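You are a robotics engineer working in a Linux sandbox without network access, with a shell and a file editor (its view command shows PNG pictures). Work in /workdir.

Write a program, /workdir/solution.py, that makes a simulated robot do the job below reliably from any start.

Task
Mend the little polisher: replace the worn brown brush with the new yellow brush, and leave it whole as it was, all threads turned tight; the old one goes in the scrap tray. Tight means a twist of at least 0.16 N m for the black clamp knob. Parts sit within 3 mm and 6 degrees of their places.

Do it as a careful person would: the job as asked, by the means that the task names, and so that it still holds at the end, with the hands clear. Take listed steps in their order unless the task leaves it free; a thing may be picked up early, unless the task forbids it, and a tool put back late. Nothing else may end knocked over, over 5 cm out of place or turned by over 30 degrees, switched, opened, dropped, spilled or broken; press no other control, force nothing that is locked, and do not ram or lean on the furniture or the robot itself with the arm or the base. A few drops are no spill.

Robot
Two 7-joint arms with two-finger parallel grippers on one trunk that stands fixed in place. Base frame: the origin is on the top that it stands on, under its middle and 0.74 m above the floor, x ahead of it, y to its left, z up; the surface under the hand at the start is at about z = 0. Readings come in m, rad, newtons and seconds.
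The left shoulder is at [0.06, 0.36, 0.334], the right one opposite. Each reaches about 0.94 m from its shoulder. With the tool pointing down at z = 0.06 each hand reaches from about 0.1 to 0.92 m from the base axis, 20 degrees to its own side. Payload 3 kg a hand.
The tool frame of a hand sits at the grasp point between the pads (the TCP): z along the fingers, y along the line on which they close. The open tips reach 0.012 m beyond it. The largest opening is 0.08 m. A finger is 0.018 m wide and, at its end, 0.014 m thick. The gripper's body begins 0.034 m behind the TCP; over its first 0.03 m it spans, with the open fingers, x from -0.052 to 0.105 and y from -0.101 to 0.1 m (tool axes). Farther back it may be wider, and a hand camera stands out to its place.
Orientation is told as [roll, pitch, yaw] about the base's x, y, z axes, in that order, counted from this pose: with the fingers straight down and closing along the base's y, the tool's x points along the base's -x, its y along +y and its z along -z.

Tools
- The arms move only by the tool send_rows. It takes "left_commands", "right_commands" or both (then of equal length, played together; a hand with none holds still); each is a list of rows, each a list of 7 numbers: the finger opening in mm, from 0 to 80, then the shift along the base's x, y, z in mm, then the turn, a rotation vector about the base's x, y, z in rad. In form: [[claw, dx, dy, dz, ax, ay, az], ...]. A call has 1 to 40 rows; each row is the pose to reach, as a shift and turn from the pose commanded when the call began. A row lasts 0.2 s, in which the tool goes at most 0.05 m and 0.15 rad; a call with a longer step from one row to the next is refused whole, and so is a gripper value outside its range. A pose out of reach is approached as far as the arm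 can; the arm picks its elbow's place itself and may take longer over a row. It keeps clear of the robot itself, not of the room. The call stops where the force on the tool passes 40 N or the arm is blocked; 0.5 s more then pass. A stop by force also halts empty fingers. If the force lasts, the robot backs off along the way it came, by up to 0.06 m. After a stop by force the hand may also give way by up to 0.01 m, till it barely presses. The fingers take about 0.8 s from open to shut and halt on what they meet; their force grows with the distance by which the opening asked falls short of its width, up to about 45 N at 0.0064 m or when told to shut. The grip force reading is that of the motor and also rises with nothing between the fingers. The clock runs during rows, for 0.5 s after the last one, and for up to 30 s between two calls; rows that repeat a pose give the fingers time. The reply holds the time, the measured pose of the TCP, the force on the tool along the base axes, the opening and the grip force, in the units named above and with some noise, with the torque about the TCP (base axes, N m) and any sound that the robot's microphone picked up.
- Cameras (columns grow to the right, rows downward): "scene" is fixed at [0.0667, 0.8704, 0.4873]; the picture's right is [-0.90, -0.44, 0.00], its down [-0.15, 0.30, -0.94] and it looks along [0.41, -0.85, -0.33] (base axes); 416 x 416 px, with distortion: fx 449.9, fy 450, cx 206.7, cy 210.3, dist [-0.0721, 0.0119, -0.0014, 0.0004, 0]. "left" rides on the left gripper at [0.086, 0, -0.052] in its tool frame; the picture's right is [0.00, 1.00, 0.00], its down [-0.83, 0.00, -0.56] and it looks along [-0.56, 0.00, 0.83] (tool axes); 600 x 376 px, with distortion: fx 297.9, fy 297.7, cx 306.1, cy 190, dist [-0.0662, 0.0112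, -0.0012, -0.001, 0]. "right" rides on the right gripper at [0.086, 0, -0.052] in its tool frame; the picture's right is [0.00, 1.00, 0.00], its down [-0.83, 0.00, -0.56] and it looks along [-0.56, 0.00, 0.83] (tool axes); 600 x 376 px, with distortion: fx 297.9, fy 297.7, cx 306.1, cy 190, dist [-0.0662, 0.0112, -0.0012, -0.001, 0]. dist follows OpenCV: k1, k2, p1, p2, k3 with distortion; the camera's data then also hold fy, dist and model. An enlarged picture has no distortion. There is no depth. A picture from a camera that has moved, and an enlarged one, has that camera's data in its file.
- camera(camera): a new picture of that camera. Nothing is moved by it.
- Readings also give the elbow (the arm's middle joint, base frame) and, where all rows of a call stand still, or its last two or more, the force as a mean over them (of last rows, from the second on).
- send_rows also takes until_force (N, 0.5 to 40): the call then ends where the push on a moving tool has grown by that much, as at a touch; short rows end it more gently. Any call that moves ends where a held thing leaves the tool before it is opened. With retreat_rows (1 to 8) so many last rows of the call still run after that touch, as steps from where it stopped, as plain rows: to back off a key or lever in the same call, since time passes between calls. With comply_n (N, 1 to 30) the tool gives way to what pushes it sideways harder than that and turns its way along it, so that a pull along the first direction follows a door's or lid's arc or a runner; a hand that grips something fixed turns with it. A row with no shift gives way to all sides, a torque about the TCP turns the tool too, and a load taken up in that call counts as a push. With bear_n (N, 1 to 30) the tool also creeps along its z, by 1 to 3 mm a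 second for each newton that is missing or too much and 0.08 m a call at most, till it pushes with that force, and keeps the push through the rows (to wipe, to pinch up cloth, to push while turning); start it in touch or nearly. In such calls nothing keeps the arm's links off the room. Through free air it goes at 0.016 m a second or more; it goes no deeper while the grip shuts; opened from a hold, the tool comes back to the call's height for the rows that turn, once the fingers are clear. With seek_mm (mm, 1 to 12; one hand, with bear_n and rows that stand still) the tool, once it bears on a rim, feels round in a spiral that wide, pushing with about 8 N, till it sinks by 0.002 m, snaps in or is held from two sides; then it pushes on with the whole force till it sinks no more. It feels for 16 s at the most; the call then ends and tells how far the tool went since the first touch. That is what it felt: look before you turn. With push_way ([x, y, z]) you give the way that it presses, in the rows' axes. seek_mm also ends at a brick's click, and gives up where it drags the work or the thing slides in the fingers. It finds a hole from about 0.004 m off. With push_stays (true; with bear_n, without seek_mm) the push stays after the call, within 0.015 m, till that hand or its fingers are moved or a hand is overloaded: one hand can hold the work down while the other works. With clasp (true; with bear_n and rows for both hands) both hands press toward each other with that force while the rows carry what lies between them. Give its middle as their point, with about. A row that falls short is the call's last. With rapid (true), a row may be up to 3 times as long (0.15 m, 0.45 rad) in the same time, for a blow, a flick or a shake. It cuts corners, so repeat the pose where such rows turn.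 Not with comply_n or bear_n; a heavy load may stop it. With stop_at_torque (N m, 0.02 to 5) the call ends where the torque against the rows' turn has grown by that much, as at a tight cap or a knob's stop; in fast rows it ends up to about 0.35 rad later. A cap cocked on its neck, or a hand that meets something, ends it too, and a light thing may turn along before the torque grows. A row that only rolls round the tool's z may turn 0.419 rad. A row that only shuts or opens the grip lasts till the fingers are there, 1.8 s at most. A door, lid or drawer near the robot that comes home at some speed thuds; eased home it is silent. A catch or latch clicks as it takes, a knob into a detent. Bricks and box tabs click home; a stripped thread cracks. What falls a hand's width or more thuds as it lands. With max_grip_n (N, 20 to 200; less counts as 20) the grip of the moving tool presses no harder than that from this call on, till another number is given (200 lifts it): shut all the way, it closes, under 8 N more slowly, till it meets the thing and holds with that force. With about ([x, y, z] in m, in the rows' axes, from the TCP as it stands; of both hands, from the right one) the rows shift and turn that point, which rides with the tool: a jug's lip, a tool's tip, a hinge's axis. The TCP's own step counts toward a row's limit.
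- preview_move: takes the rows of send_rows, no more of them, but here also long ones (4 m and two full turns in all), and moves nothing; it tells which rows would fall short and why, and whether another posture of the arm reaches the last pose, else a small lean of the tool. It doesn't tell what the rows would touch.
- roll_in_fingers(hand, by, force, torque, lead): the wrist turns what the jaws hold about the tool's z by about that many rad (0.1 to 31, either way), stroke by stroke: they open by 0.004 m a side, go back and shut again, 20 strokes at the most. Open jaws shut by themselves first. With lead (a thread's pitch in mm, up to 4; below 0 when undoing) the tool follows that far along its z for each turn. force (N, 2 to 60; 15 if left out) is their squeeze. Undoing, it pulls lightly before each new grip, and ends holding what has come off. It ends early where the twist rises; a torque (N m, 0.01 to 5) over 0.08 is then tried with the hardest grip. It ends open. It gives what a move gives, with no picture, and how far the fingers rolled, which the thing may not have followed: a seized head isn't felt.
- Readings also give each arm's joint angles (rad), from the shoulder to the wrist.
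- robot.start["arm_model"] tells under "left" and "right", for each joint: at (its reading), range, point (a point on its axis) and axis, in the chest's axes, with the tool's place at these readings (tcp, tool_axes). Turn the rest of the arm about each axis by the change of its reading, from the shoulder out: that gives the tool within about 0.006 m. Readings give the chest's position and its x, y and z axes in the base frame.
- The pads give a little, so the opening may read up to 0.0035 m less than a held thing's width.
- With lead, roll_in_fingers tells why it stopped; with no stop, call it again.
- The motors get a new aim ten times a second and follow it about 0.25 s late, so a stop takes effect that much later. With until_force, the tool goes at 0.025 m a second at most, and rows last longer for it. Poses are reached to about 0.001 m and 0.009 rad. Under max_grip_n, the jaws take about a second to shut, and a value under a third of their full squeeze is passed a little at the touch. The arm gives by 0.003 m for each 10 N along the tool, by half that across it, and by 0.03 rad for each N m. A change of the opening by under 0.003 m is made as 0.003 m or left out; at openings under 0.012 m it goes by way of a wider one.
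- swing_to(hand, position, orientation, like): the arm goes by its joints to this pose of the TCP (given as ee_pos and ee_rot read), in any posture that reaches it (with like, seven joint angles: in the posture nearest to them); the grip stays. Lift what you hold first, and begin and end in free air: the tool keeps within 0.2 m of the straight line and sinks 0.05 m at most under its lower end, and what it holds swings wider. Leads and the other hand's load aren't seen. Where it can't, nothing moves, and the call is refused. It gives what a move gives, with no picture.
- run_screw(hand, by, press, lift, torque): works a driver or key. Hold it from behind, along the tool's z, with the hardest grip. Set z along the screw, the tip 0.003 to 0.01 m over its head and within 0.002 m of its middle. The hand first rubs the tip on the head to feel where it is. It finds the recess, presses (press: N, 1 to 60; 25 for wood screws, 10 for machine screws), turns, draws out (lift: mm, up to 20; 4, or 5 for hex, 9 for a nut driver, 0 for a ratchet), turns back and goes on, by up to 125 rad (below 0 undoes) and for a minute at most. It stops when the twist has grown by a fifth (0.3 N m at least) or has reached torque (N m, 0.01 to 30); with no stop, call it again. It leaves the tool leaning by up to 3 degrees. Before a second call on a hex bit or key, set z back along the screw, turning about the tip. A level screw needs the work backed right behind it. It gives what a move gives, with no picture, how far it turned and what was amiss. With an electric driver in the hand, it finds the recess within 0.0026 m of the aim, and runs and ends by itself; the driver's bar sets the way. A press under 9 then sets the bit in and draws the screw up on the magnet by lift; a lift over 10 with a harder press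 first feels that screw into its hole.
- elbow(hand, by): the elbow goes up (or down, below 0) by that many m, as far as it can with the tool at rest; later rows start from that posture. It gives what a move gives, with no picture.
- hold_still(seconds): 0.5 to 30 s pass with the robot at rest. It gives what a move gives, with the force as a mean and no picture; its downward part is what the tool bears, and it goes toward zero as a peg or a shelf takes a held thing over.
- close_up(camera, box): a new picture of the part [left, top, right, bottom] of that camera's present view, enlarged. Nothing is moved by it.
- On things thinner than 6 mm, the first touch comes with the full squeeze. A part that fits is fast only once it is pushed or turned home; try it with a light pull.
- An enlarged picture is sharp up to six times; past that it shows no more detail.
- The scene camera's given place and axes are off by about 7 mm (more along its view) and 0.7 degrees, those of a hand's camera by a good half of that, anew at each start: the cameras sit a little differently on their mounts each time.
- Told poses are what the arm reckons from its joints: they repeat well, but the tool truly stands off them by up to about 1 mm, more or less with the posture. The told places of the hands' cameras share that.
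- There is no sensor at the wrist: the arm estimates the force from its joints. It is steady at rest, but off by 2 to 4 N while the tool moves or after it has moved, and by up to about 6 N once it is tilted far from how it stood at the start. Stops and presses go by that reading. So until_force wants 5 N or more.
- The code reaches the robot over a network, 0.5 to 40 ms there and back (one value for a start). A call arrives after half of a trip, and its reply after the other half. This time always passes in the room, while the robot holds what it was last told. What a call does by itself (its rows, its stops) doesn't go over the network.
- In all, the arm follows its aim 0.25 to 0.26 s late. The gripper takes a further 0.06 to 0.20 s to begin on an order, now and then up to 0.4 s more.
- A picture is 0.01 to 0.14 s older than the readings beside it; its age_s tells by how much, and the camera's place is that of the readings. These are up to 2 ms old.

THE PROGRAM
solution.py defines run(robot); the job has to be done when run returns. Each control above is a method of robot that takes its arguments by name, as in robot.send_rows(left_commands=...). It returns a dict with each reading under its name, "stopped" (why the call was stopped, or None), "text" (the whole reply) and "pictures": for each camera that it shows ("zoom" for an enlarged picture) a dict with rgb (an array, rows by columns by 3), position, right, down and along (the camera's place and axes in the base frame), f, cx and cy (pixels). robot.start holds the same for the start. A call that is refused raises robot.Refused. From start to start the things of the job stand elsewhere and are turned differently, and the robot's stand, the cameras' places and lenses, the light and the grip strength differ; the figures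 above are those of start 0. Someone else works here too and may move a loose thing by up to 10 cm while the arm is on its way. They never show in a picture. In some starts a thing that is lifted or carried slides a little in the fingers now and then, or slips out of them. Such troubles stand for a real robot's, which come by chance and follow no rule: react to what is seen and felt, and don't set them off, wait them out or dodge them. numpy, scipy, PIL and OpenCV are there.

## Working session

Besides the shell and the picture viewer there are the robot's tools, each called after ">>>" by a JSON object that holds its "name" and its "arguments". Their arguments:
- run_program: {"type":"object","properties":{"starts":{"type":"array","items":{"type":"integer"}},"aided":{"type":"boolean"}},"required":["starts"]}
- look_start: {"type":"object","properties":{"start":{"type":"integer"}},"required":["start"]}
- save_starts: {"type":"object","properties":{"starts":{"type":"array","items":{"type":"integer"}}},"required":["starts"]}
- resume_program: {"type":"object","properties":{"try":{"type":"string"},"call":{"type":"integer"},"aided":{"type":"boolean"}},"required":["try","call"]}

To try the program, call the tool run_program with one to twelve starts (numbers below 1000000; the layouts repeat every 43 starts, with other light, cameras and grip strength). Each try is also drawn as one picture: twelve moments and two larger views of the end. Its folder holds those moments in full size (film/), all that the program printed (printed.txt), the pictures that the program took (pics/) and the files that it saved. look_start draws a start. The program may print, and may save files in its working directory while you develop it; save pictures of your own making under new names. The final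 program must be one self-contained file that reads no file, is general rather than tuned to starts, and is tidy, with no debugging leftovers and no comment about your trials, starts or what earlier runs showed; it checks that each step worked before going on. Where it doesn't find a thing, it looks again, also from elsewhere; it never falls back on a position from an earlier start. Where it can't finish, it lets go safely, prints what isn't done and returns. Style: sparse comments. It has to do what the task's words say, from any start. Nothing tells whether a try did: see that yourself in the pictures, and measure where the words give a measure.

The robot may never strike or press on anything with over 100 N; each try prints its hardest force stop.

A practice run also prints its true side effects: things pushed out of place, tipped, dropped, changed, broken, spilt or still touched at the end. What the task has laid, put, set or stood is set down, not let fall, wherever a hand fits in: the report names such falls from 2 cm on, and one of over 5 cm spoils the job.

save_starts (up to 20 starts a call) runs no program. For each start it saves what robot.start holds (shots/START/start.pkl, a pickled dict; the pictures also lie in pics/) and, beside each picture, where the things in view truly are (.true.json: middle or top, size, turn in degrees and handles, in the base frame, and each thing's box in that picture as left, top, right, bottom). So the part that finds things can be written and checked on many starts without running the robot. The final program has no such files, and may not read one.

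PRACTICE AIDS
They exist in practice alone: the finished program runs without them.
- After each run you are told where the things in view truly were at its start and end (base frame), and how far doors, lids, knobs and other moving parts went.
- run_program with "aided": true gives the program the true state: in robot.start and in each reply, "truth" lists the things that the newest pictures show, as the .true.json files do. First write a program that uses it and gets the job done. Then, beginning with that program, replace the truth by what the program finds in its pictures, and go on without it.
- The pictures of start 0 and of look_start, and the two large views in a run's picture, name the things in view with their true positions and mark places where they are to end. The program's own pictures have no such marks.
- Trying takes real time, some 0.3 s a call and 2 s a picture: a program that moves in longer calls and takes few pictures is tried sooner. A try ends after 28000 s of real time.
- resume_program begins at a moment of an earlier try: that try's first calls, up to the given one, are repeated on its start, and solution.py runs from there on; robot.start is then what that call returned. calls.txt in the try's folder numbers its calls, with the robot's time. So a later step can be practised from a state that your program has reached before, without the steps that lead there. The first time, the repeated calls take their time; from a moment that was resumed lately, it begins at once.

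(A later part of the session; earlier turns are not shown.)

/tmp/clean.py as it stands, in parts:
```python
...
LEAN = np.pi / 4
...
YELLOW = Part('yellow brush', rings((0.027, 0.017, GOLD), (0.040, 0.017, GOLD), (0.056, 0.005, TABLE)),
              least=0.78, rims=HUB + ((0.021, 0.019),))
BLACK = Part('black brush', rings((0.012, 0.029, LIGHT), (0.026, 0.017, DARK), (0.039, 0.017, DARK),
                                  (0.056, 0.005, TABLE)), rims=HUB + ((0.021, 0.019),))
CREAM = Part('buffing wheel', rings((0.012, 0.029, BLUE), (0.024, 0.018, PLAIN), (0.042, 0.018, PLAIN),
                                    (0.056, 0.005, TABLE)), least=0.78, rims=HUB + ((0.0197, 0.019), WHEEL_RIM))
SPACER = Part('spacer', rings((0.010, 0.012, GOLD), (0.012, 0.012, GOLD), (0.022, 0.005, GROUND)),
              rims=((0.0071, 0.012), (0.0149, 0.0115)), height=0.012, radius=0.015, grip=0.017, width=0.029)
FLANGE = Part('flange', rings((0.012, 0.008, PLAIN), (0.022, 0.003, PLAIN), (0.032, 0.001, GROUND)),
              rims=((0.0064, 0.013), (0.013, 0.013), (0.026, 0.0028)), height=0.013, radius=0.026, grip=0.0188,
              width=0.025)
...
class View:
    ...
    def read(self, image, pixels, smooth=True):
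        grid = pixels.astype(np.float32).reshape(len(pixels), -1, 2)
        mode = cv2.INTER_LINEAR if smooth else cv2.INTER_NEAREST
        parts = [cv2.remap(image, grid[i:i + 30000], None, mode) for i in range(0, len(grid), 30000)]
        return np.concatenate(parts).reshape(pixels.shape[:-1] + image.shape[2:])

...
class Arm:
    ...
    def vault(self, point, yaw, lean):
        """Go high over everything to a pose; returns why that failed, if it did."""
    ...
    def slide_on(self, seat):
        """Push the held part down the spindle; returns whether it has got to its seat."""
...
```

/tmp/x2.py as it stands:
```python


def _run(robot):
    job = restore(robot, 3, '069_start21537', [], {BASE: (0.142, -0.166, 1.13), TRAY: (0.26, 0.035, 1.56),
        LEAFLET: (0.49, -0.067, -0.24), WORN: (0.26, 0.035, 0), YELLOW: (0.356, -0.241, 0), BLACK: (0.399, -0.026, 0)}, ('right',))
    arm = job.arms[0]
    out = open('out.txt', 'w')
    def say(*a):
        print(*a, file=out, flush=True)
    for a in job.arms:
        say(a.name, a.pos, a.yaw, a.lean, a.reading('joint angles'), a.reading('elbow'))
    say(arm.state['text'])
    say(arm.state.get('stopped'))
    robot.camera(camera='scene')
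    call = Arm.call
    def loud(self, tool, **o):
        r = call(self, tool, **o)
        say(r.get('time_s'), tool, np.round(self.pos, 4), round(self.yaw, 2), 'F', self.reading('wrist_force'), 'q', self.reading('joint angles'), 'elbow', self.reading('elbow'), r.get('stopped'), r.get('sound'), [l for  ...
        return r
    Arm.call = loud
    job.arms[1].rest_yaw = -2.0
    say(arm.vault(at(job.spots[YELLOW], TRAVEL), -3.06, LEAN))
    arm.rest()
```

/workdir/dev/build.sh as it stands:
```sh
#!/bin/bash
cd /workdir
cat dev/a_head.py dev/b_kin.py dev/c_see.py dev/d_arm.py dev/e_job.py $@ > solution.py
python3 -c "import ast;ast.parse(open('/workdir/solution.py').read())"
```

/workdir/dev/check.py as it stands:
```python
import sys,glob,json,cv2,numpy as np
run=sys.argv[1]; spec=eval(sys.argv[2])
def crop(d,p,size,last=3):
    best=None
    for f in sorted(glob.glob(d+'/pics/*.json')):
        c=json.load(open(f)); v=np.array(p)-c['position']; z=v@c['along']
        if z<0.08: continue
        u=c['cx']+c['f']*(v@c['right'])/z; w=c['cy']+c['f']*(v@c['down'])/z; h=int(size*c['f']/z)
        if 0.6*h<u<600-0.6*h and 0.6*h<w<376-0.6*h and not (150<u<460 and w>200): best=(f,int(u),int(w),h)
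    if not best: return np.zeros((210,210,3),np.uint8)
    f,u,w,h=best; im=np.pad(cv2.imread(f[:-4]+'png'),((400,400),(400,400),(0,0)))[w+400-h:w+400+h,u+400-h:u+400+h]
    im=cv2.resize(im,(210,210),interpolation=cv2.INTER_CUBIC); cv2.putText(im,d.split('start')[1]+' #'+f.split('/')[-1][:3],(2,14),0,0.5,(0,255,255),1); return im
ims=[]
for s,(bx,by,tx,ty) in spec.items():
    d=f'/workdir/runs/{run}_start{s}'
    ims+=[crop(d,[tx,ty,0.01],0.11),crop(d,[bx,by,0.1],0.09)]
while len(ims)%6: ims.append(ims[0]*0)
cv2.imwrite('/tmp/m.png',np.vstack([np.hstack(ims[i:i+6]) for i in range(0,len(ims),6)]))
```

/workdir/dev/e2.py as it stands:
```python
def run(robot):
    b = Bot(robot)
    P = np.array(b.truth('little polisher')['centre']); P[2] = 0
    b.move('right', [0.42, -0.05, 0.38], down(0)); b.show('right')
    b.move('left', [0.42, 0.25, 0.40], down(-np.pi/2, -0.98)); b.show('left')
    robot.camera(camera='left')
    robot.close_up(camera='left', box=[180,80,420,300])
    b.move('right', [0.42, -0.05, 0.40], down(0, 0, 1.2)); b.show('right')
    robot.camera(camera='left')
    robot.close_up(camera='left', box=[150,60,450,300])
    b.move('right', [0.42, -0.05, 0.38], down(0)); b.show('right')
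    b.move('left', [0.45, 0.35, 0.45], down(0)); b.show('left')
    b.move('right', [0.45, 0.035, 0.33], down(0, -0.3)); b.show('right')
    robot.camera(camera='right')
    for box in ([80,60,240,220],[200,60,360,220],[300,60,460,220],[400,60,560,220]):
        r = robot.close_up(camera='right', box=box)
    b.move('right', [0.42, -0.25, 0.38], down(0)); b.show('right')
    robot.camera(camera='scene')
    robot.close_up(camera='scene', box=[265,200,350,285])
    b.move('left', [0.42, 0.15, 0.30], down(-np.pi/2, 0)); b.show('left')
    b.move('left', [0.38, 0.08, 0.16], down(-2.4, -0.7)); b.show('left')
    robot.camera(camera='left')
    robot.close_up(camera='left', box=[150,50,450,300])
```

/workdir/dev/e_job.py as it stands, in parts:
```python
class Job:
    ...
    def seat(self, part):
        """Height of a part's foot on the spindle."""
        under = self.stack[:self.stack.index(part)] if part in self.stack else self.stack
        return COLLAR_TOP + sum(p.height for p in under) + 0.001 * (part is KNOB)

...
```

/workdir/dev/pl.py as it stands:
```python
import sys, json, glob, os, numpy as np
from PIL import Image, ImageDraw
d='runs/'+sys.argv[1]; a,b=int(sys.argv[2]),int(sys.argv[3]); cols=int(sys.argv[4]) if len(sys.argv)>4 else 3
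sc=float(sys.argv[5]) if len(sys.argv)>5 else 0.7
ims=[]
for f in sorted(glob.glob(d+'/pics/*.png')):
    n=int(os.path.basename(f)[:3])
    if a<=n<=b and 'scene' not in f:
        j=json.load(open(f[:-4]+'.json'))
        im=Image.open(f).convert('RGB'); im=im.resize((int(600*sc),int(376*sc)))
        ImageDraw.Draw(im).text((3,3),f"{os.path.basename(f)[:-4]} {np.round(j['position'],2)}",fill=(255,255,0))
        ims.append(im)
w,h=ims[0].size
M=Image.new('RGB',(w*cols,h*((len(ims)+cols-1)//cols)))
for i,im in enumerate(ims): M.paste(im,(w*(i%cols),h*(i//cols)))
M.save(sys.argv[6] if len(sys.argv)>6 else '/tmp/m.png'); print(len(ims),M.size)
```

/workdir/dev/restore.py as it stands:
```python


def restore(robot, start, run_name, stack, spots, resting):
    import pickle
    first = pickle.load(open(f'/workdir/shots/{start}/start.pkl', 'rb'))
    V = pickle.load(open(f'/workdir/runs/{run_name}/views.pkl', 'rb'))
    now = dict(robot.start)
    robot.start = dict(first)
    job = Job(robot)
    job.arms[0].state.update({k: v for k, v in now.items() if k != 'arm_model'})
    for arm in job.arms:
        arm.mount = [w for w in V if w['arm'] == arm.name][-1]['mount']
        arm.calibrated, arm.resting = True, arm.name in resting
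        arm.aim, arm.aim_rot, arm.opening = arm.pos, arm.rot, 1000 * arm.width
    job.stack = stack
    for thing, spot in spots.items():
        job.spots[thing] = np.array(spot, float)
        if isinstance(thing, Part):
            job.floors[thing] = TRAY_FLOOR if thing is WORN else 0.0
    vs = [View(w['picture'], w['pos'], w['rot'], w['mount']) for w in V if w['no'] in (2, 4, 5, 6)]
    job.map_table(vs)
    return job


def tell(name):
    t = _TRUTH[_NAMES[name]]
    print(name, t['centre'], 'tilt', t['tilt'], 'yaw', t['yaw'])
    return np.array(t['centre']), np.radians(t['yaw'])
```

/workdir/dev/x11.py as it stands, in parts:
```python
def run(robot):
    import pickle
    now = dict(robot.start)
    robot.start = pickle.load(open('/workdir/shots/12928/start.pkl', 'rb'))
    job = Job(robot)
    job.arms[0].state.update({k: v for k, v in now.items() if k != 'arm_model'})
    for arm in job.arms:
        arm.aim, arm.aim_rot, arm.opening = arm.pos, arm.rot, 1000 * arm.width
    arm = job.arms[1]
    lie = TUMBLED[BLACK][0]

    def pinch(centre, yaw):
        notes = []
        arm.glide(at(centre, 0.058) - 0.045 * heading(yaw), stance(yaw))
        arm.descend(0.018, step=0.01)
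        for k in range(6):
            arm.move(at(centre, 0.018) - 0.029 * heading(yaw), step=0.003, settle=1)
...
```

```bash
cd /workdir; cp dev/good_075.py solution.py; grep -v "^right_\|^chest" runs/078_start30103/out.txt | cut -c1-480
```

```text
left [ 0.3357 -0.179   0.2203] -2.604 0.7839999999999999 [-1.065 -0.621  2.241  1.873 -0.335  1.054 -1.173] [0.0069 0.1321 0.5611]
right [-0.0399 -0.5781  0.4195] -2.002 0.7869999999999999 [-1.927 -0.464 -0.063  2.311 -0.009  2.08   0.03 ] [ 0.079  -0.2938  0.653 ]
time_s: 387.0
left_ee_pos: [0.3357, -0.179, 0.2203]
left_ee_rot: [0.0, 0.784, -2.604]
left_wrist_force: [-1.1, -0.1, 0.4]
left_moment: [0.17, 0.24, 0.28]
left_width: 0.0551
left_grasp_force: 0.1
left_joint angles: [-1.065, -0.621, 2.241, 1.873, -0.335, 1.054, -1.173]
left_elbow: [0.0069, 0.1321, 0.5611]
left hand out of reach, approached as far as the arm can: row 20 (row 20: the arm would meet the other arm; short by 0.017 m and 0.122 rad)
left joints allow a turn about the tool's z of: [0.0, 0.0]
None
387.8 send_rows [ 0.3358 -0.1789  0.2202] -2.6 F [-1.2  0.   0.2] q [-1.065 -0.621  2.241  1.874 -0.335  1.054 -1.171] elbow [0.0069 0.1321 0.5611] None None ['left hand out of reach, approached as far as the arm can: row 1 (row 1: the arm would meet the other arm; short by 0.028 m and 0.0 rad)']
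388.6 send_rows [ 0.3358 -0.1789  0.2203] -2.6 F [-1.1  0.   0.3] q [-1.065 -0.621  2.241  1.873 -0.335  1.054 -1.173] elbow [0.0069 0.1321 0.5611] None None ['left hand out of reach, approached as far as the arm can: row 1 (row 1: the arm would meet the other arm; short by 0.027 m and 0.0 rad)']
None swing_to [ 0.3358 -0.1789  0.2203] -2.6 F [-1.1  0.   0.3] q [-1.065 -0.621  2.241  1.873 -0.335  1.054 -1.173] elbow [0.0069 0.1321 0.5611] refused: it found no way there; nothing moved None []
390.3 send_rows [ 0.2676 -0.046   0.2191] -2.6 F [-0.9 -2.7  0.5] q [-0.66  -0.126  1.997  2.377 -0.721  1.101 -0.817] elbow [0.0481 0.2561 0.643 ] None None []
391.1 elbow [ 0.2677 -0.0461  0.2193] -2.6 F [-1.  -2.8  0.4] q [-0.661 -0.129  1.998  2.375 -0.717  1.103 -0.82 ] elbow [0.0471 0.2552 0.643 ] None None ['left hand out of reach, approached as far as the arm can: row 1']
395.0 swing_to [ 0.2673 -0.046   0.2204] -2.6 F [-0.7 -2.   2.3] q [ 1.105  0.054  0.248  2.361 -0.822  1.183 -0.738] elbow [0.086  0.2641 0.6449] None None []
None swing_to [ 0.2673 -0.046   0.2204] -2.6 F [-0.7 -2.   2.3] q [ 1.105  0.054  0.248  2.361 -0.822  1.183 -0.738] elbow [0.086  0.2641 0.6449] refused: it found no way there; nothing moved None []
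397.4 send_rows [ 0.2907 -0.0963  0.3596] -2.6 F [-0.7 -0.8  0.6] q [ 1.082 -0.042  0.272  2.124 -0.777  1.349 -1.073] elbow [0.0709 0.2909 0.653 ] None None ['left hand out of reach, approached as far as the arm can: row 9 (row 9: the arm would meet the other arm; short by 0.01 m and 0.017 rad)']
fell short
398.1 send_rows [ 0.2904 -0.0962  0.3607] -2.72 F [-0.5 -1.5  0.8] q [ 1.082 -0.044  0.272  2.126 -0.777  1.347 -1.073] elbow [0.071  0.292  0.6531] None None []
402.8 swing_to [0.1239 0.5911 0.4205] -2.72 F [ 0.9 -0.1  0.6] q [-1.316 -0.466  0.014  2.311  0.     2.08  -0.009] elbow [0.044  0.2941 0.6528] None None []
403.7 send_rows [0.1241 0.591  0.4205] 1.3 F [0.8 0.1 0.6] q [-1.316 -0.466  0.014  2.311  0.     2.08  -0.009] elbow [0.0439 0.2931 0.653 ] None None []
```

```bash
cd /workdir; python3 - <<'EOF'
s=open('/tmp/x2.py').read()
s=s[:s.index("    say(arm.vault(")].replace("arm = job.arms[0]","arm = job.arms[1]").replace("'069_start21537', []","'069_start21537', [YELLOW, SPACER, BLACK, CREAM]")
s+="""    arm.held, arm.lie, arm.level, arm.opening = FLANGE, FLANGE, LEAN, 16.0
    say('seat', job.seat(FLANGE) + FLANGE.grip)
    say(arm.slide_on(job.seat(FLANGE) + FLANGE.grip))
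    robot.camera(camera='right')
"""
s=s.replace("robot.camera(camera='scene')","robot.camera(camera='right')")
open('/tmp/x2.py','w').write(s)
EOF
dev/build.sh dev/debug.py dev/restore.py /tmp/x2.py
```

```text
(no output)
```

>>> {"name": "resume_program", "arguments": {"try": "075_start30103", "call": 319, "aided": true}}

```text
start 30103: the program ran to its end; ended at 592 s after 16 calls; force stops 0; side effects: sp flange is still touched; picture: runs/079_start30103/film.png
truly, at the start (base frame, m): little polisher middle [0.142, -0.166, 0.085], turned -115.0 degrees; new yellow brush middle [0.356, -0.241, 0.015], turned 16.0 degrees; black shine brush middle [0.142, -0.166, 0.102], turned -115.0 degrees; cream buffing wheel middle [0.142, -0.166, 0.131], turned -115.0 degrees; steel flange middle [0.142, -0.166, 0.152], turned -115.0 degrees; black clamp knob middle [0.142, -0.166, 0.169], turned -115.0 degrees; worn brown brush middle [0.142, -0.166, 0.061], turned -115.0 degrees; scrap tray top [0.26, 0.035, 0.004], turned -90.0 degrees; polisher leaflet middle [0.585, -0.09, 0.133], turned -104.0 degrees
truly, at the end (base frame, m): little polisher middle [0.142, -0.166, 0.085], turned -115.0 degrees; black shine brush middle [0.142, -0.166, 0.102], turned 31.0 degrees; cream buffing wheel middle [0.142, -0.166, 0.131], turned -59.0 degrees; steel flange middle [0.142, -0.165, 0.152], turned -91.0 degrees; black clamp knob middle [0.325, -0.126, 0.01], turned 41.0 degrees; worn brown brush middle [0.257, 0.037, 0.019], turned 157.0 degrees; scrap tray top [0.26, 0.035, 0.004], turned -90.0 degrees; scrap tray middle [0.26, 0.035, 0.011], turned -90.0 degrees
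calls 14 pics 0 time 591.7 cpu 1
```

```bash
cd /workdir; cp dev/good_075.py solution.py; grep -v "^left_\|^chest" runs/079_start30103/out.txt | sed 's/ q \[.*elbow \[[^]]*\]//' | cut -c1-300; ls runs/079_start30103/pics; python3 dev/pl.py 075_start30103 350 372 3 0.8
```

```text
left [0.1243 0.5916 0.4196] 1.2989577101594783 0.7870183553571285 [-1.316 -0.463  0.012  2.311  0.003  2.082 -0.01 ] [0.0439 0.2951 0.6541]
right [ 0.1418 -0.1635  0.197 ] 1.166767448915276 0.7840454175809215 [ 0.867 -0.276  0.319  2.751  0.063  1.44  -0.056] [ 0.033  -0.3508  0.659 ]
time_s: 578.1
right_ee_pos: [0.1418, -0.1635, 0.197]
right_ee_rot: [-0.011, 0.784, 1.159]
right_wrist_force: [0.0, -0.2, 0.4]
right_moment: [0.13, -0.01, 0.04]
right_width: 0.023
right_grasp_force: 31.3
right_joint angles: [0.867, -0.276, 0.319, 2.751, 0.063, 1.44, -0.056]
right_elbow: [0.033, -0.3508, 0.659]
right joints allow a turn about the tool's z of: [2.793, -3.665]
None
seat 0.16380000000000003
580.2 send_rows [ 0.1413 -0.1651  0.1708] 1.17 F [ 2.2 -0.7  0.1] stopped in row 5 (right hand): the force on the tool changed by as much as was asked; the commanded pose now lies on the row's line, as far along as the tool got None []
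580.9 send_rows [ 0.1414 -0.1652  0.1705] 1.17 F [0.5 1.2 0.3] None None []
581.7 send_rows [ 0.1412 -0.1653  0.1703] 1.17 F [3.7 0.2 3.2] None None []
582.8 send_rows [ 0.1413 -0.1657  0.1692] 1.17 F [1.  1.8 0.3] stopped in row 3 (right hand): the force on the tool changed by as much as was asked; the commanded pose now lies on the row's line, as far along as the tool got None []
583.8 send_rows [ 0.1413 -0.1657  0.1691] 1.17 F [0.6 1.3 0.8] stopped in row 2 (right hand): the force on the tool changed by as much as was asked; the commanded pose now lies on the row's line, as far along as the tool got None []
584.5 send_rows [ 0.1413 -0.1657  0.1691] 1.17 F [0.6 1.4 0.6] None None []
585.3 send_rows [ 0.1413 -0.1657  0.1691] 1.17 F [0.5 1.3 0.5] None None []
586.4 send_rows [ 0.1413 -0.1657  0.1691] 1.17 F [1.  0.4 0.7] stopped in row 3 (right hand): the force on the tool changed by as much as was asked; the commanded pose now lies on the row's line, as far along as the tool got None []
587.5 send_rows [ 0.1413 -0.1657  0.1691] 1.17 F [0.6 1.1 0.1] stopped in row 3 (right hand): the force on the tool changed by as much as was asked; the commanded pose now lies on the row's line, as far along as the tool got None []
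588.2 send_rows [ 0.1413 -0.1657  0.1691] 1.17 F [ 0.7  1.2 -0.1] None None []
588.9 send_rows [ 0.1413 -0.1657  0.1691] 1.17 F [ 0.7  1.2 -0.1] None None []
589.9 send_rows [ 0.1413 -0.1657  0.1691] 1.17 F [0.4 1.1 0. ] stopped in row 3 (right hand): the force on the tool changed by as much as was asked; the commanded pose now lies on the row's line, as far along as the tool got None []
590.9 send_rows [ 0.1413 -0.1657  0.1691] 1.17 F [ 0.7  1.4 -0.3] stopped in row 2 (right hand): the force on the tool changed by as much as was asked; the commanded pose now lies on the row's line, as far along as the tool got None []
591.7 send_rows [ 0.1413 -0.1657  0.1691] 1.17 F [ 0.8  1.3 -0.5] None None []
True
367_right.json
367_right.png
383_right.json
383_right.png
5 (1440, 600)
```

View /tmp/m.png

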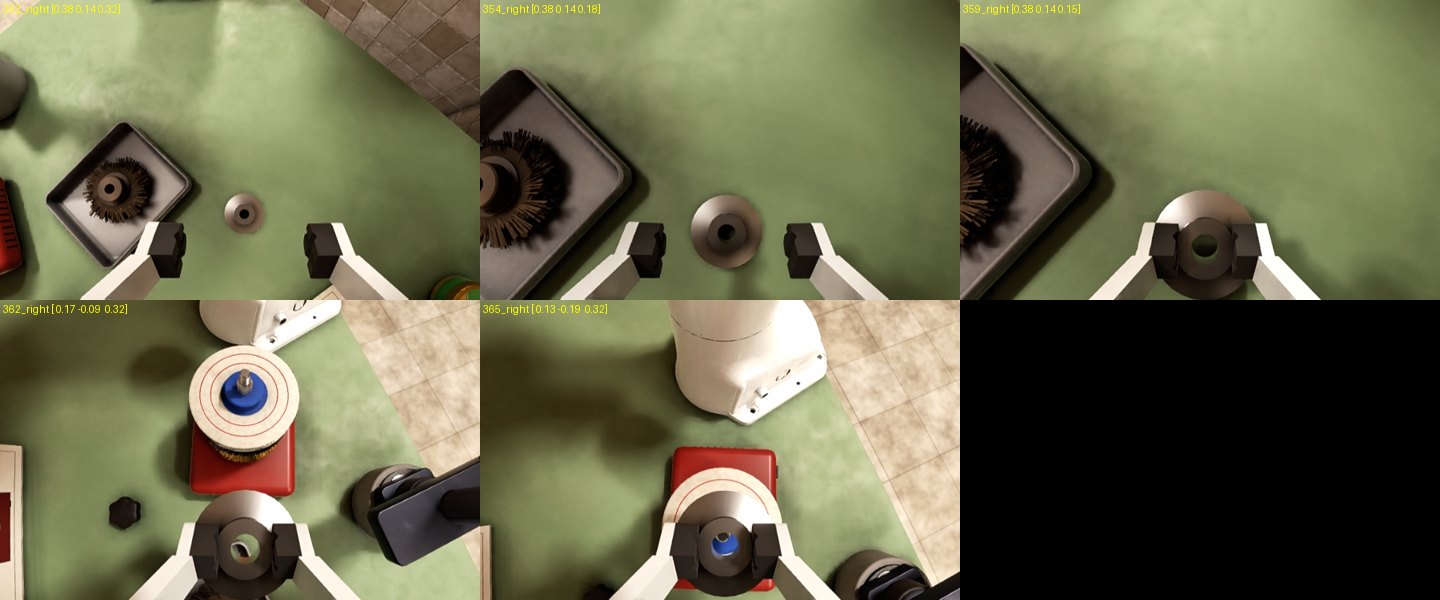

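```bash
cd /workdir; cat > solution.py <<'EOF'
def run(robot):
    print([l for l in robot.start['text'].split('\n') if not l.startswith(('right_', 'chest'))], robot.start.get('stopped'))
EOF
```

```text
(no output)
```

>>> {"name": "resume_program", "arguments": {"try": "075_start30103", "call": 403}}

```text
start 30103: the program ran to its end; ended at 699 s after 0 calls; force stops 0; side effects: sp knob is still touched; picture: runs/080_start30103/film.png
truly, at the start (base frame, m): little polisher middle [0.142, -0.166, 0.085], turned -115.0 degrees; new yellow brush middle [0.356, -0.241, 0.015], turned 16.0 degrees; black shine brush middle [0.142, -0.166, 0.102], turned -115.0 degrees; cream buffing wheel middle [0.142, -0.166, 0.131], turned -115.0 degrees; steel flange middle [0.142, -0.166, 0.152], turned -115.0 degrees; black clamp knob middle [0.142, -0.166, 0.169], turned -115.0 degrees; worn brown brush middle [0.142, -0.166, 0.061], turned -115.0 degrees; scrap tray top [0.26, 0.035, 0.004], turned -90.0 degrees; polisher leaflet middle [0.585, -0.09, 0.133], turned -104.0 degrees
truly, at the end (base frame, m): little polisher middle [0.142, -0.166, 0.085], turned -115.0 degrees; new yellow brush middle [0.142, -0.166, 0.061], turned -14.0 degrees; black shine brush middle [0.142, -0.166, 0.102], turned 31.0 degrees; cream buffing wheel middle [0.142, -0.166, 0.131], turned -59.0 degrees; steel flange middle [0.142, -0.165, 0.152], turned -90.0 degrees; black clamp knob middle [0.142, -0.166, 0.172], turned -51.0 degrees; worn brown brush middle [0.257, 0.037, 0.019], turned 157.0 degrees; scrap tray top [0.26, 0.035, 0.004], turned -90.0 degrees; scrap tray middle [0.26, 0.035, 0.011], turned -90.0 degrees
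['time_s: 699.3', 'left_ee_pos: [0.143, -0.165, 0.175]', 'left_ee_rot: [0.0, 0.007, -2.824]', 'left_wrist_force: [3.3, -5.2, 0.1]', 'left_moment: [0.41, -0.17, 0.14]', 'left_width: 0.0378', 'left_grasp_force: 32.1', 'left_joint angles: [0.171, 0.604, 1.274, 2.227, -0.784, 0.888, -0.874]', 'left_elbow: [0.2429, 0.2481, 0.5811]', "left joints allow a turn about the tool's z of: [2.967, -3.316]"] None
```

>>> {"name": "resume_program", "arguments": {"try": "075_start30103", "call": 426}}

```text
start 30103: the program ran to its end; ended at 772 s after 0 calls; force stops 0; side effects: none; picture: runs/081_start30103/film.png
truly, at the start (base frame, m): little polisher middle [0.142, -0.166, 0.085], turned -115.0 degrees; new yellow brush middle [0.356, -0.241, 0.015], turned 16.0 degrees; black shine brush middle [0.142, -0.166, 0.102], turned -115.0 degrees; cream buffing wheel middle [0.142, -0.166, 0.131], turned -115.0 degrees; steel flange middle [0.142, -0.166, 0.152], turned -115.0 degrees; black clamp knob middle [0.142, -0.166, 0.169], turned -115.0 degrees; worn brown brush middle [0.142, -0.166, 0.061], turned -115.0 degrees; scrap tray top [0.26, 0.035, 0.004], turned -90.0 degrees; polisher leaflet middle [0.585, -0.09, 0.133], turned -104.0 degrees
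truly, at the end (base frame, m): little polisher middle [0.142, -0.166, 0.085], turned -115.0 degrees; new yellow brush middle [0.142, -0.166, 0.061], turned -14.0 degrees; black shine brush middle [0.142, -0.166, 0.102], turned 31.0 degrees; cream buffing wheel middle [0.142, -0.166, 0.131], turned -59.0 degrees; steel flange middle [0.142, -0.165, 0.152], turned -90.0 degrees; black clamp knob middle [0.142, -0.166, 0.169], turned -6.0 degrees; worn brown brush middle [0.257, 0.037, 0.019], turned 157.0 degrees; scrap tray top [0.26, 0.035, 0.004], turned -90.0 degrees; scrap tray middle [0.26, 0.035, 0.011], turned -90.0 degrees
['time_s: 772.0', 'left_ee_pos: [0.1425, -0.1651, 0.1721]', 'left_ee_rot: [0.0, 0.0, -2.572]', 'left_wrist_force: [-0.5, -1.6, 0.0]', 'left_mean force: [-0.48, -1.77, 0.05]', 'left_moment: [0.33, -0.15, 0.25]', 'left_width: 0.058', 'left_grasp_force: 0.1', 'left_joint angles: [0.349, 0.398, 1.068, 2.257, -0.518, 0.754, -0.798]', 'left_elbow: [0.1852, 0.2381, 0.6099]', 'fingers rolled: 7.749', 'strokes: 5', 'stopped: the twist at the wrist rose to the torque asked for'] the twist at the wrist rose to the torque asked for
```

```bash
cd /workdir; cp dev/good_075.py solution.py
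```

```text
(no output)
```

```bash
cd /workdir; cat > solution.py <<'EOF'
def run(robot):
    print([l for l in robot.start['text'].split('\n') if not l.startswith(('right_', 'chest'))], robot.start.get('stopped'))
EOF
```

```text
(no output)
```

>>> {"name": "resume_program", "arguments": {"try": "075_start30103", "call": 440}}

```text
start 30103: the program ran to its end; ended at 805 s after 0 calls; force stops 0; side effects: none; picture: runs/082_start30103/film.png
truly, at the start (base frame, m): little polisher middle [0.142, -0.166, 0.085], turned -115.0 degrees; new yellow brush middle [0.356, -0.241, 0.015], turned 16.0 degrees; black shine brush middle [0.142, -0.166, 0.102], turned -115.0 degrees; cream buffing wheel middle [0.142, -0.166, 0.131], turned -115.0 degrees; steel flange middle [0.142, -0.166, 0.152], turned -115.0 degrees; black clamp knob middle [0.142, -0.166, 0.169], turned -115.0 degrees; worn brown brush middle [0.142, -0.166, 0.061], turned -115.0 degrees; scrap tray top [0.26, 0.035, 0.004], turned -90.0 degrees; polisher leaflet middle [0.585, -0.09, 0.133], turned -104.0 degrees
truly, at the end (base frame, m): little polisher middle [0.142, -0.166, 0.085], turned -115.0 degrees; new yellow brush middle [0.142, -0.166, 0.061], turned -14.0 degrees; black shine brush middle [0.142, -0.166, 0.102], turned 31.0 degrees; cream buffing wheel middle [0.142, -0.166, 0.131], turned -59.0 degrees; steel flange middle [0.142, -0.165, 0.152], turned -91.0 degrees; black clamp knob middle [0.142, -0.166, 0.169], turned -5.0 degrees; worn brown brush middle [0.257, 0.037, 0.019], turned 157.0 degrees
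['time_s: 804.6', 'left_ee_pos: [0.1241, 0.5914, 0.4196]', 'left_ee_rot: [0.0, 0.789, 1.297]', 'left_wrist_force: [-0.8, -0.1, 0.1]', 'left_moment: [-0.07, -0.51, 0.06]', 'left_width: 0.0554', 'left_grasp_force: 0.1', 'left_joint angles: [-1.316, -0.463, 0.014, 2.311, 0.0, 2.082, -0.009]', 'left_elbow: [0.0439, 0.2951, 0.6541]'] None
```

```bash
cd /workdir; cp dev/good_075.py solution.py
```

```text
(no output)
```

```bash
cd /workdir; dev/build.sh; cmp solution.py dev/good_075.py && echo same; wc -l solution.py
```

```text
same
1514 solution.py
```

>>> {"name": "run_program", "arguments": {"starts": [34402,34404,34408,34412,34413,34416,34419,34425,34430,34434,34438,34442], "aided": false}}

```text
start 34402: the program ran to its end; ended at 741 s after 429 calls; force stops 0; side effects: none; picture: runs/083_start34402/film.png
truly, at the start (base frame, m): little polisher middle [0.254, -0.068, 0.085], turned -93.0 degrees; new yellow brush middle [0.39, -0.26, 0.015], turned 115.0 degrees; black shine brush middle [0.254, -0.068, 0.102], turned -93.0 degrees; cream buffing wheel middle [0.254, -0.068, 0.131], turned -93.0 degrees; steel flange middle [0.254, -0.068, 0.152], turned -93.0 degrees; black clamp knob middle [0.254, -0.068, 0.169], turned -93.0 degrees; worn brown brush middle [0.254, -0.068, 0.061], turned -93.0 degrees; polisher leaflet middle [0.592, -0.202, 0.133], turned -82.0 degrees
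truly, at the end (base frame, m): little polisher middle [0.254, -0.068, 0.085], turned -93.0 degrees; new yellow brush middle [0.254, -0.069, 0.061], turned 90.0 degrees; black shine brush middle [0.254, -0.068, 0.102], turned -88.0 degrees; cream buffing wheel middle [0.254, -0.069, 0.131], turned -90.0 degrees; steel flange middle [0.254, -0.068, 0.152], turned -91.0 degrees; black clamp knob middle [0.254, -0.068, 0.169], turned -171.0 degrees
The polisher is mended.

start 34404: the program ran to its end; ended at 728 s after 405 calls; force stops 0; side effects: none; picture: runs/083_start34404/film.png
truly, at the start (base frame, m): little polisher middle [0.216, 0.141, 0.085], turned -95.0 degrees; new yellow brush middle [0.116, -0.09, 0.015], turned 73.0 degrees; black shine brush middle [0.216, 0.141, 0.102], turned -95.0 degrees; cream buffing wheel middle [0.216, 0.141, 0.131], turned -95.0 degrees; steel flange middle [0.216, 0.141, 0.152], turned -95.0 degrees; black clamp knob middle [0.216, 0.141, 0.169], turned -95.0 degrees; worn brown brush middle [0.216, 0.141, 0.061], turned -95.0 degrees; scrap tray top [0.26, 0.335, 0.004], turned -90.0 degrees; polisher leaflet middle [0.572, 0.036, 0.133], turned -105.0 degrees; waterproofing spray can middle [0.71, 0.63, 0.095], turned -90.0 degrees; leather grease tin middle [0.69, 0.52, 0.018], turned -60.0 degrees; scrap tray middle [0.26, 0.335, 0.011], turned -90.0 degrees
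truly, at the end (base frame, m): little polisher middle [0.216, 0.141, 0.085], turned -96.0 degrees; new yellow brush middle [0.215, 0.141, 0.061], turned 16.0 degrees; cream buffing wheel middle [0.215, 0.141, 0.131], turned -88.0 degrees; steel flange middle [0.215, 0.141, 0.152], turned -85.0 degrees; black clamp knob middle [0.216, 0.141, 0.169], turned -147.0 degrees; worn brown brush middle [0.258, 0.338, 0.019], turned -77.0 degrees; scrap tray top [0.26, 0.335, 0.004], turned -90.0 degrees
The polisher is mended.

start 34408: the program ran to its end; ended at 793 s after 425 calls; force stops 0; side effects: none; picture: runs/083_start34408/film.png
truly, at the start (base frame, m): little polisher middle [0.2, -0.13, 0.085], turned -33.0 degrees; new yellow brush middle [0.263, -0.318, 0.015], turned 157.0 degrees; black shine brush middle [0.2, -0.13, 0.102], turned -33.0 degrees; cream buffing wheel middle [0.2, -0.13, 0.131], turned -33.0 degrees; steel flange middle [0.2, -0.13, 0.152], turned -33.0 degrees; black clamp knob middle [0.2, -0.13, 0.169], turned -33.0 degrees; worn brown brush middle [0.2, -0.13, 0.061], turned -33.0 degrees; scrap tray top [0.26, 0.135, 0.004], turned -90.0 degrees; polisher leaflet middle [0.544, 0.023, 0.133], turned -97.0 degrees
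truly, at the end (base frame, m): little polisher middle [0.2, -0.13, 0.085], turned -33.0 degrees; new yellow brush middle [0.2, -0.13, 0.061], turned 165.0 degrees; black shine brush middle [0.199, -0.13, 0.102], turned -48.0 degrees; cream buffing wheel middle [0.199, -0.129, 0.131], turned 58.0 degrees; steel flange middle [0.199, -0.129, 0.152], turned -9.0 degrees; black clamp knob middle [0.2, -0.13, 0.169], turned -86.0 degrees; worn brown brush middle [0.257, 0.135, 0.019], turned -111.0 degrees; scrap tray top [0.26, 0.135, 0.004], turned -90.0 degrees
The polisher is mended.

start 34412: the program ran to its end; ended at 742 s after 421 calls; force stops 0; side effects: none; picture: runs/083_start34412/film.png
truly, at the start (base frame, m): little polisher middle [0.254, -0.068, 0.085], turned -98.0 degrees; new yellow brush middle [0.204, -0.302, 0.015], turned -2.0 degrees; black shine brush middle [0.254, -0.068, 0.102], turned -98.0 degrees; cream buffing wheel middle [0.254, -0.068, 0.131], turned -98.0 degrees; steel flange middle [0.254, -0.068, 0.152], turned -98.0 degrees; black clamp knob middle [0.254, -0.068, 0.169], turned -98.0 degrees; worn brown brush middle [0.254, -0.068, 0.061], turned -98.0 degrees; scrap tray top [0.26, 0.135, 0.004], turned -90.0 degrees; waterproofing spray can middle [0.71, 0.43, 0.095], turned -90.0 degrees; polisher leaflet middle [0.524, -0.012, 0.133], turned -99.0 degrees; leather grease tin middle [0.69, 0.32, 0.018], turned -60.0 degrees; shoelace box middle [0.7, -0.58, 0.05], turned -97.0 degrees
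truly, at the end (base frame, m): little polisher middle [0.254, -0.068, 0.085], turned -99.0 degrees; new yellow brush middle [0.254, -0.068, 0.061], turned 33.0 degrees; black shine brush middle [0.254, -0.067, 0.102], turned -96.0 degrees; cream buffing wheel middle [0.254, -0.067, 0.131], turned -96.0 degrees; steel flange middle [0.254, -0.068, 0.152], turned -92.0 degrees; black clamp knob middle [0.254, -0.068, 0.169], turned -179.0 degrees
The polisher is mended.

start 34413: the program ran to its end; ended at 735 s after 412 calls; force stops 0; side effects: none; picture: runs/083_start34413/film.png
truly, at the start (base frame, m): little polisher middle [0.207, -0.116, 0.085], turned -113.0 degrees; new yellow brush middle [0.446, -0.187, 0.015], turned -166.0 degrees; black shine brush middle [0.207, -0.116, 0.102], turned -113.0 degrees; cream buffing wheel middle [0.207, -0.116, 0.131], turned -113.0 degrees; steel flange middle [0.207, -0.116, 0.152], turned -113.0 degrees; black clamp knob middle [0.207, -0.116, 0.169], turned -113.0 degrees; worn brown brush middle [0.207, -0.116, 0.061], turned -113.0 degrees; shoelace box middle [0.7, -0.58, 0.05], turned -97.0 degrees; polisher leaflet middle [0.639, -0.106, 0.133], turned -90.0 degrees
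truly, at the end (base frame, m): little polisher middle [0.207, -0.116, 0.085], turned -113.0 degrees; new yellow brush middle [0.207, -0.116, 0.061], turned 48.0 degrees; black shine brush middle [0.207, -0.116, 0.102], turned -106.0 degrees; cream buffing wheel middle [0.207, -0.116, 0.131], turned -112.0 degrees; steel flange middle [0.207, -0.116, 0.152], turned -107.0 degrees; black clamp knob middle [0.207, -0.116, 0.169], turned -57.0 degrees; worn brown brush middle [0.257, 0.136, 0.019], turned -175.0 degrees; scrap tray top [0.26, 0.135, 0.004], turned -90.0 degrees
The polisher is mended.

start 34416: the program ran to its end; ended at 760 s after 427 calls; force stops 0; side effects: none; picture: runs/083_start34416/film.png
truly, at the start (base frame, m): little polisher middle [0.249, -0.143, 0.085], turned -85.0 degrees; new yellow brush middle [0.233, -0.359, 0.015], turned 33.0 degrees; black shine brush middle [0.249, -0.143, 0.102], turned -85.0 degrees; cream buffing wheel middle [0.249, -0.143, 0.131], turned -85.0 degrees; steel flange middle [0.249, -0.143, 0.152], turned -85.0 degrees; black clamp knob middle [0.249, -0.143, 0.169], turned -85.0 degrees; worn brown brush middle [0.249, -0.143, 0.061], turned -85.0 degrees; scrap tray top [0.26, 0.135, 0.004], turned -90.0 degrees; polisher leaflet middle [0.593, -0.088, 0.133], turned -83.0 degrees
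truly, at the end (base frame, m): little polisher middle [0.249, -0.143, 0.085], turned -85.0 degrees; new yellow brush middle [0.249, -0.143, 0.061], turned 86.0 degrees; black shine brush middle [0.249, -0.143, 0.102], turned -77.0 degrees; cream buffing wheel middle [0.249, -0.143, 0.131], turned -88.0 degrees; steel flange middle [0.249, -0.143, 0.152], turned -85.0 degrees; black clamp knob middle [0.249, -0.143, 0.169], turned 36.0 degrees; worn brown brush middle [0.256, 0.137, 0.019], turned 175.0 degrees; scrap tray top [0.26, 0.135, 0.004], turned -90.0 degrees
The polisher is mended.

start 34419: the program ran to its end; ended at 763 s after 415 calls; force stops 0; side effects: none; picture: runs/083_start34419/film.png
truly, at the start (base frame, m): little polisher middle [0.273, -0.072, 0.085], turned -131.0 degrees; new yellow brush middle [0.32, -0.293, 0.015], turned -33.0 degrees; black shine brush middle [0.273, -0.072, 0.102], turned -131.0 degrees; cream buffing wheel middle [0.273, -0.072, 0.131], turned -131.0 degrees; steel flange middle [0.273, -0.072, 0.152], turned -131.0 degrees; black clamp knob middle [0.273, -0.072, 0.169], turned -131.0 degrees; worn brown brush middle [0.273, -0.072, 0.061], turned -131.0 degrees; shoelace box middle [0.7, -0.48, 0.05], turned -97.0 degrees; polisher leaflet middle [0.571, -0.063, 0.133], turned -88.0 degrees; waterproofing spray can middle [0.71, 0.53, 0.095], turned -90.0 degrees
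truly, at the end (base frame, m): little polisher middle [0.272, -0.072, 0.085], turned -132.0 degrees; new yellow brush middle [0.273, -0.072, 0.061], turned -39.0 degrees; black shine brush middle [0.273, -0.073, 0.102], turned -110.0 degrees; cream buffing wheel middle [0.273, -0.072, 0.131], turned 49.0 degrees; steel flange middle [0.272, -0.072, 0.152], turned -104.0 degrees; black clamp knob middle [0.272, -0.072, 0.169], turned 160.0 degrees
The polisher is mended.

start 34425: the program ran to its end; ended at 805 s after 427 calls; force stops 0; side effects: none; picture: runs/083_start34425/film.png
truly, at the start (base frame, m): little polisher middle [0.352, -0.203, 0.085], turned -49.0 degrees; new yellow brush middle [0.228, -0.479, 0.015], turned -109.0 degrees; black shine brush middle [0.352, -0.204, 0.102], turned -49.0 degrees; cream buffing wheel middle [0.352, -0.204, 0.131], turned -49.0 degrees; steel flange middle [0.352, -0.204, 0.152], turned -49.0 degrees; black clamp knob middle [0.352, -0.203, 0.169], turned -49.0 degrees; worn brown brush middle [0.352, -0.204, 0.061], turned -49.0 degrees; scrap tray top [0.26, 0.035, 0.004], turned -90.0 degrees; polisher leaflet middle [0.619, -0.225, 0.133], turned -79.0 degrees; scrap tray middle [0.26, 0.035, 0.011], turned -90.0 degrees
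truly, at the end (base frame, m): little polisher middle [0.352, -0.203, 0.085], turned -49.0 degrees; new yellow brush middle [0.352, -0.204, 0.061], turned -45.0 degrees; black shine brush middle [0.352, -0.204, 0.102], turned -48.0 degrees; cream buffing wheel middle [0.352, -0.204, 0.131], turned -56.0 degrees; steel flange middle [0.352, -0.204, 0.152], turned -41.0 degrees; black clamp knob middle [0.352, -0.203, 0.169], turned -108.0 degrees; worn brown brush middle [0.257, 0.038, 0.019], turned 32.0 degrees
The polisher is mended.

start 34430: the program ran to its end; ended at 761 s after 419 calls; force stops 0; side effects: none; picture: runs/083_start34430/film.png
truly, at the start (base frame, m): little polisher middle [0.276, -0.144, 0.085], turned -110.0 degrees; new yellow brush middle [0.236, -0.392, 0.015], turned -6.0 degrees; black shine brush middle [0.276, -0.144, 0.102], turned -110.0 degrees; cream buffing wheel middle [0.276, -0.144, 0.131], turned -110.0 degrees; steel flange middle [0.276, -0.144, 0.152], turned -110.0 degrees; black clamp knob middle [0.276, -0.144, 0.169], turned -110.0 degrees; worn brown brush middle [0.276, -0.144, 0.061], turned -110.0 degrees; scrap tray top [0.26, 0.135, 0.004], turned -90.0 degrees; polisher leaflet middle [0.593, -0.117, 0.133], turned -97.0 degrees
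truly, at the end (base frame, m): little polisher middle [0.276, -0.144, 0.085], turned -111.0 degrees; new yellow brush middle [0.275, -0.144, 0.061], turned 49.0 degrees; black shine brush middle [0.276, -0.143, 0.102], turned -87.0 degrees; cream buffing wheel middle [0.276, -0.143, 0.131], turned -36.0 degrees; steel flange middle [0.276, -0.143, 0.152], turned -21.0 degrees; black clamp knob middle [0.276, -0.144, 0.169], turned -162.0 degrees
The polisher is mended.

start 34434: the program ran to its end; ended at 781 s after 434 calls; force stops 0; side effects: none; picture: runs/083_start34434/film.png
truly, at the start (base frame, m): little polisher middle [0.177, 0.085, 0.085], turned -128.0 degrees; new yellow brush middle [0.277, -0.154, 0.015], turned 113.0 degrees; black shine brush middle [0.177, 0.085, 0.102], turned -128.0 degrees; cream buffing wheel middle [0.177, 0.085, 0.131], turned -128.0 degrees; steel flange middle [0.177, 0.085, 0.152], turned -128.0 degrees; black clamp knob middle [0.177, 0.085, 0.169], turned -128.0 degrees; worn brown brush middle [0.177, 0.085, 0.061], turned -128.0 degrees; polisher leaflet middle [0.49, 0.155, 0.133], turned -106.0 degrees
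truly, at the end (base frame, m): little polisher middle [0.177, 0.085, 0.085], turned -128.0 degrees; new yellow brush middle [0.177, 0.084, 0.061], turned 109.0 degrees; black shine brush middle [0.177, 0.085, 0.102], turned -129.0 degrees; cream buffing wheel middle [0.177, 0.084, 0.131], turned -144.0 degrees; steel flange middle [0.177, 0.084, 0.152], turned -170.0 degrees; black clamp knob middle [0.177, 0.085, 0.169], turned 163.0 degrees; worn brown brush middle [0.257, 0.336, 0.019], turned -149.0 degrees; scrap tray top [0.26, 0.335, 0.004], turned -90.0 degrees
The polisher is mended.

start 34438: the program ran to its end; ended at 812 s after 438 calls; force stops 0; side effects: none; picture: runs/083_start34438/film.png
truly, at the start (base frame, m): little polisher middle [0.371, -0.1, 0.085], turned -118.0 degrees; new yellow brush middle [0.153, -0.125, 0.015], turned -65.0 degrees; black shine brush middle [0.371, -0.1, 0.102], turned -118.0 degrees; cream buffing wheel middle [0.371, -0.1, 0.131], turned -118.0 degrees; steel flange middle [0.371, -0.1, 0.152], turned -118.0 degrees; black clamp knob middle [0.371, -0.1, 0.169], turned -118.0 degrees; worn brown brush middle [0.371, -0.1, 0.061], turned -118.0 degrees; scrap tray top [0.26, 0.135, 0.004], turned -90.0 degrees; polisher leaflet middle [0.61, -0.028, 0.133], turned -93.0 degrees
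truly, at the end (base frame, m): little polisher middle [0.371, -0.1, 0.085], turned -118.0 degrees; new yellow brush middle [0.371, -0.101, 0.061], turned 28.0 degrees; black shine brush middle [0.372, -0.1, 0.102], turned -112.0 degrees; cream buffing wheel middle [0.371, -0.1, 0.131], turned -124.0 degrees; steel flange middle [0.371, -0.1, 0.152], turned -105.0 degrees; black clamp knob middle [0.371, -0.1, 0.169], turned -161.0 degrees
The polisher is mended.

start 34442: the program ran to its end; ended at 747 s after 418 calls; force stops 0; side effects: none; picture: runs/083_start34442/film.png
truly, at the start (base frame, m): little polisher middle [0.224, -0.081, 0.085], turned -109.0 degrees; new yellow brush middle [0.061, -0.2, 0.015], turned -167.0 degrees; black shine brush middle [0.224, -0.081, 0.102], turned -109.0 degrees; cream buffing wheel middle [0.224, -0.081, 0.131], turned -109.0 degrees; steel flange middle [0.224, -0.081, 0.152], turned -109.0 degrees; black clamp knob middle [0.224, -0.081, 0.169], turned -109.0 degrees; worn brown brush middle [0.224, -0.081, 0.061], turned -109.0 degrees; scrap tray top [0.26, 0.135, 0.004], turned -90.0 degrees; polisher leaflet middle [0.634, -0.11, 0.133], turned -92.0 degrees; shoelace box middle [0.7, -0.58, 0.05], turned -97.0 degrees
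truly, at the end (base frame, m): little polisher middle [0.224, -0.081, 0.085], turned -109.0 degrees; new yellow brush middle [0.224, -0.08, 0.061], turned 178.0 degrees; black shine brush middle [0.224, -0.081, 0.102], turned -51.0 degrees; cream buffing wheel middle [0.224, -0.081, 0.131], turned -77.0 degrees; steel flange middle [0.224, -0.081, 0.152], turned -54.0 degrees; black clamp knob middle [0.224, -0.081, 0.169], turned -165.0 degrees; worn brown brush middle [0.258, 0.138, 0.019], turned 178.0 degrees
The polisher is mended.
```

```bash
cd /workdir && cmp solution.py dev/good_075.py && echo same && python3 dev/check.py 083 "{34402:(0.254,-0.068,0.26,0.135),34412:(0.254,-0.068,0.26,0.135),34419:(0.273,-0.072,0.26,0.235),34430:(0.276,-0.144,0.26,0.135),34438:(0.371,-0.1,0.26,0.135)}" | tail -40
```

```text
same
```

View /tmp/m.png

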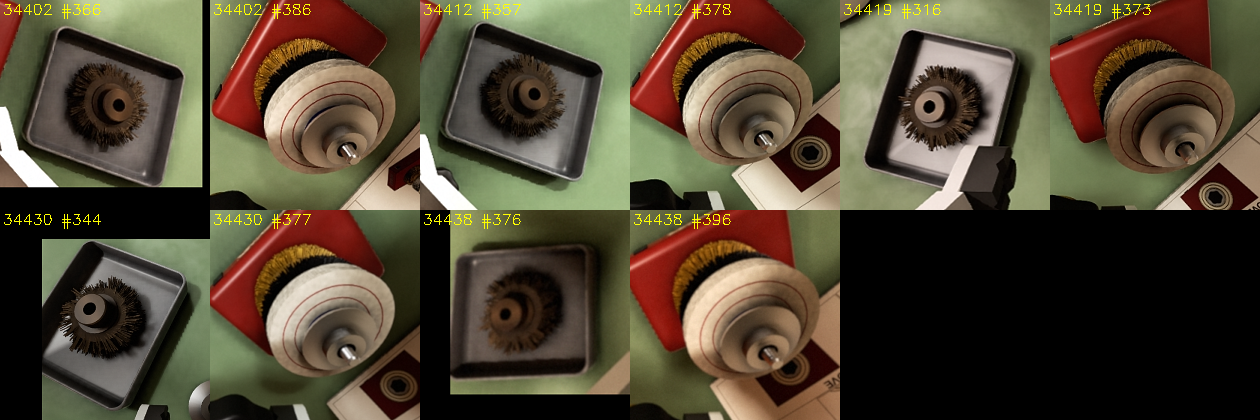

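```bash
cd /workdir && python3 -c "import ast;ast.parse(open('solution.py').read());print('parses')" && wc -l solution.py && grep -nE "^(import|from) " solution.py; grep -nE "open\(|truth|pickle|imwrite|imread|np\.load|np\.save" solution.py || echo "no file access, no truth"
```

```text
parses
1514 solution.py
6:from collections import namedtuple
7:from contextlib import suppress
8:from dataclasses import dataclass, replace
9:from itertools import product
11:import cv2
12:import numpy as np
13:from scipy import ndimage, optimize
14:from scipy.spatial.transform import Rotation as Rot
no file access, no truth
```

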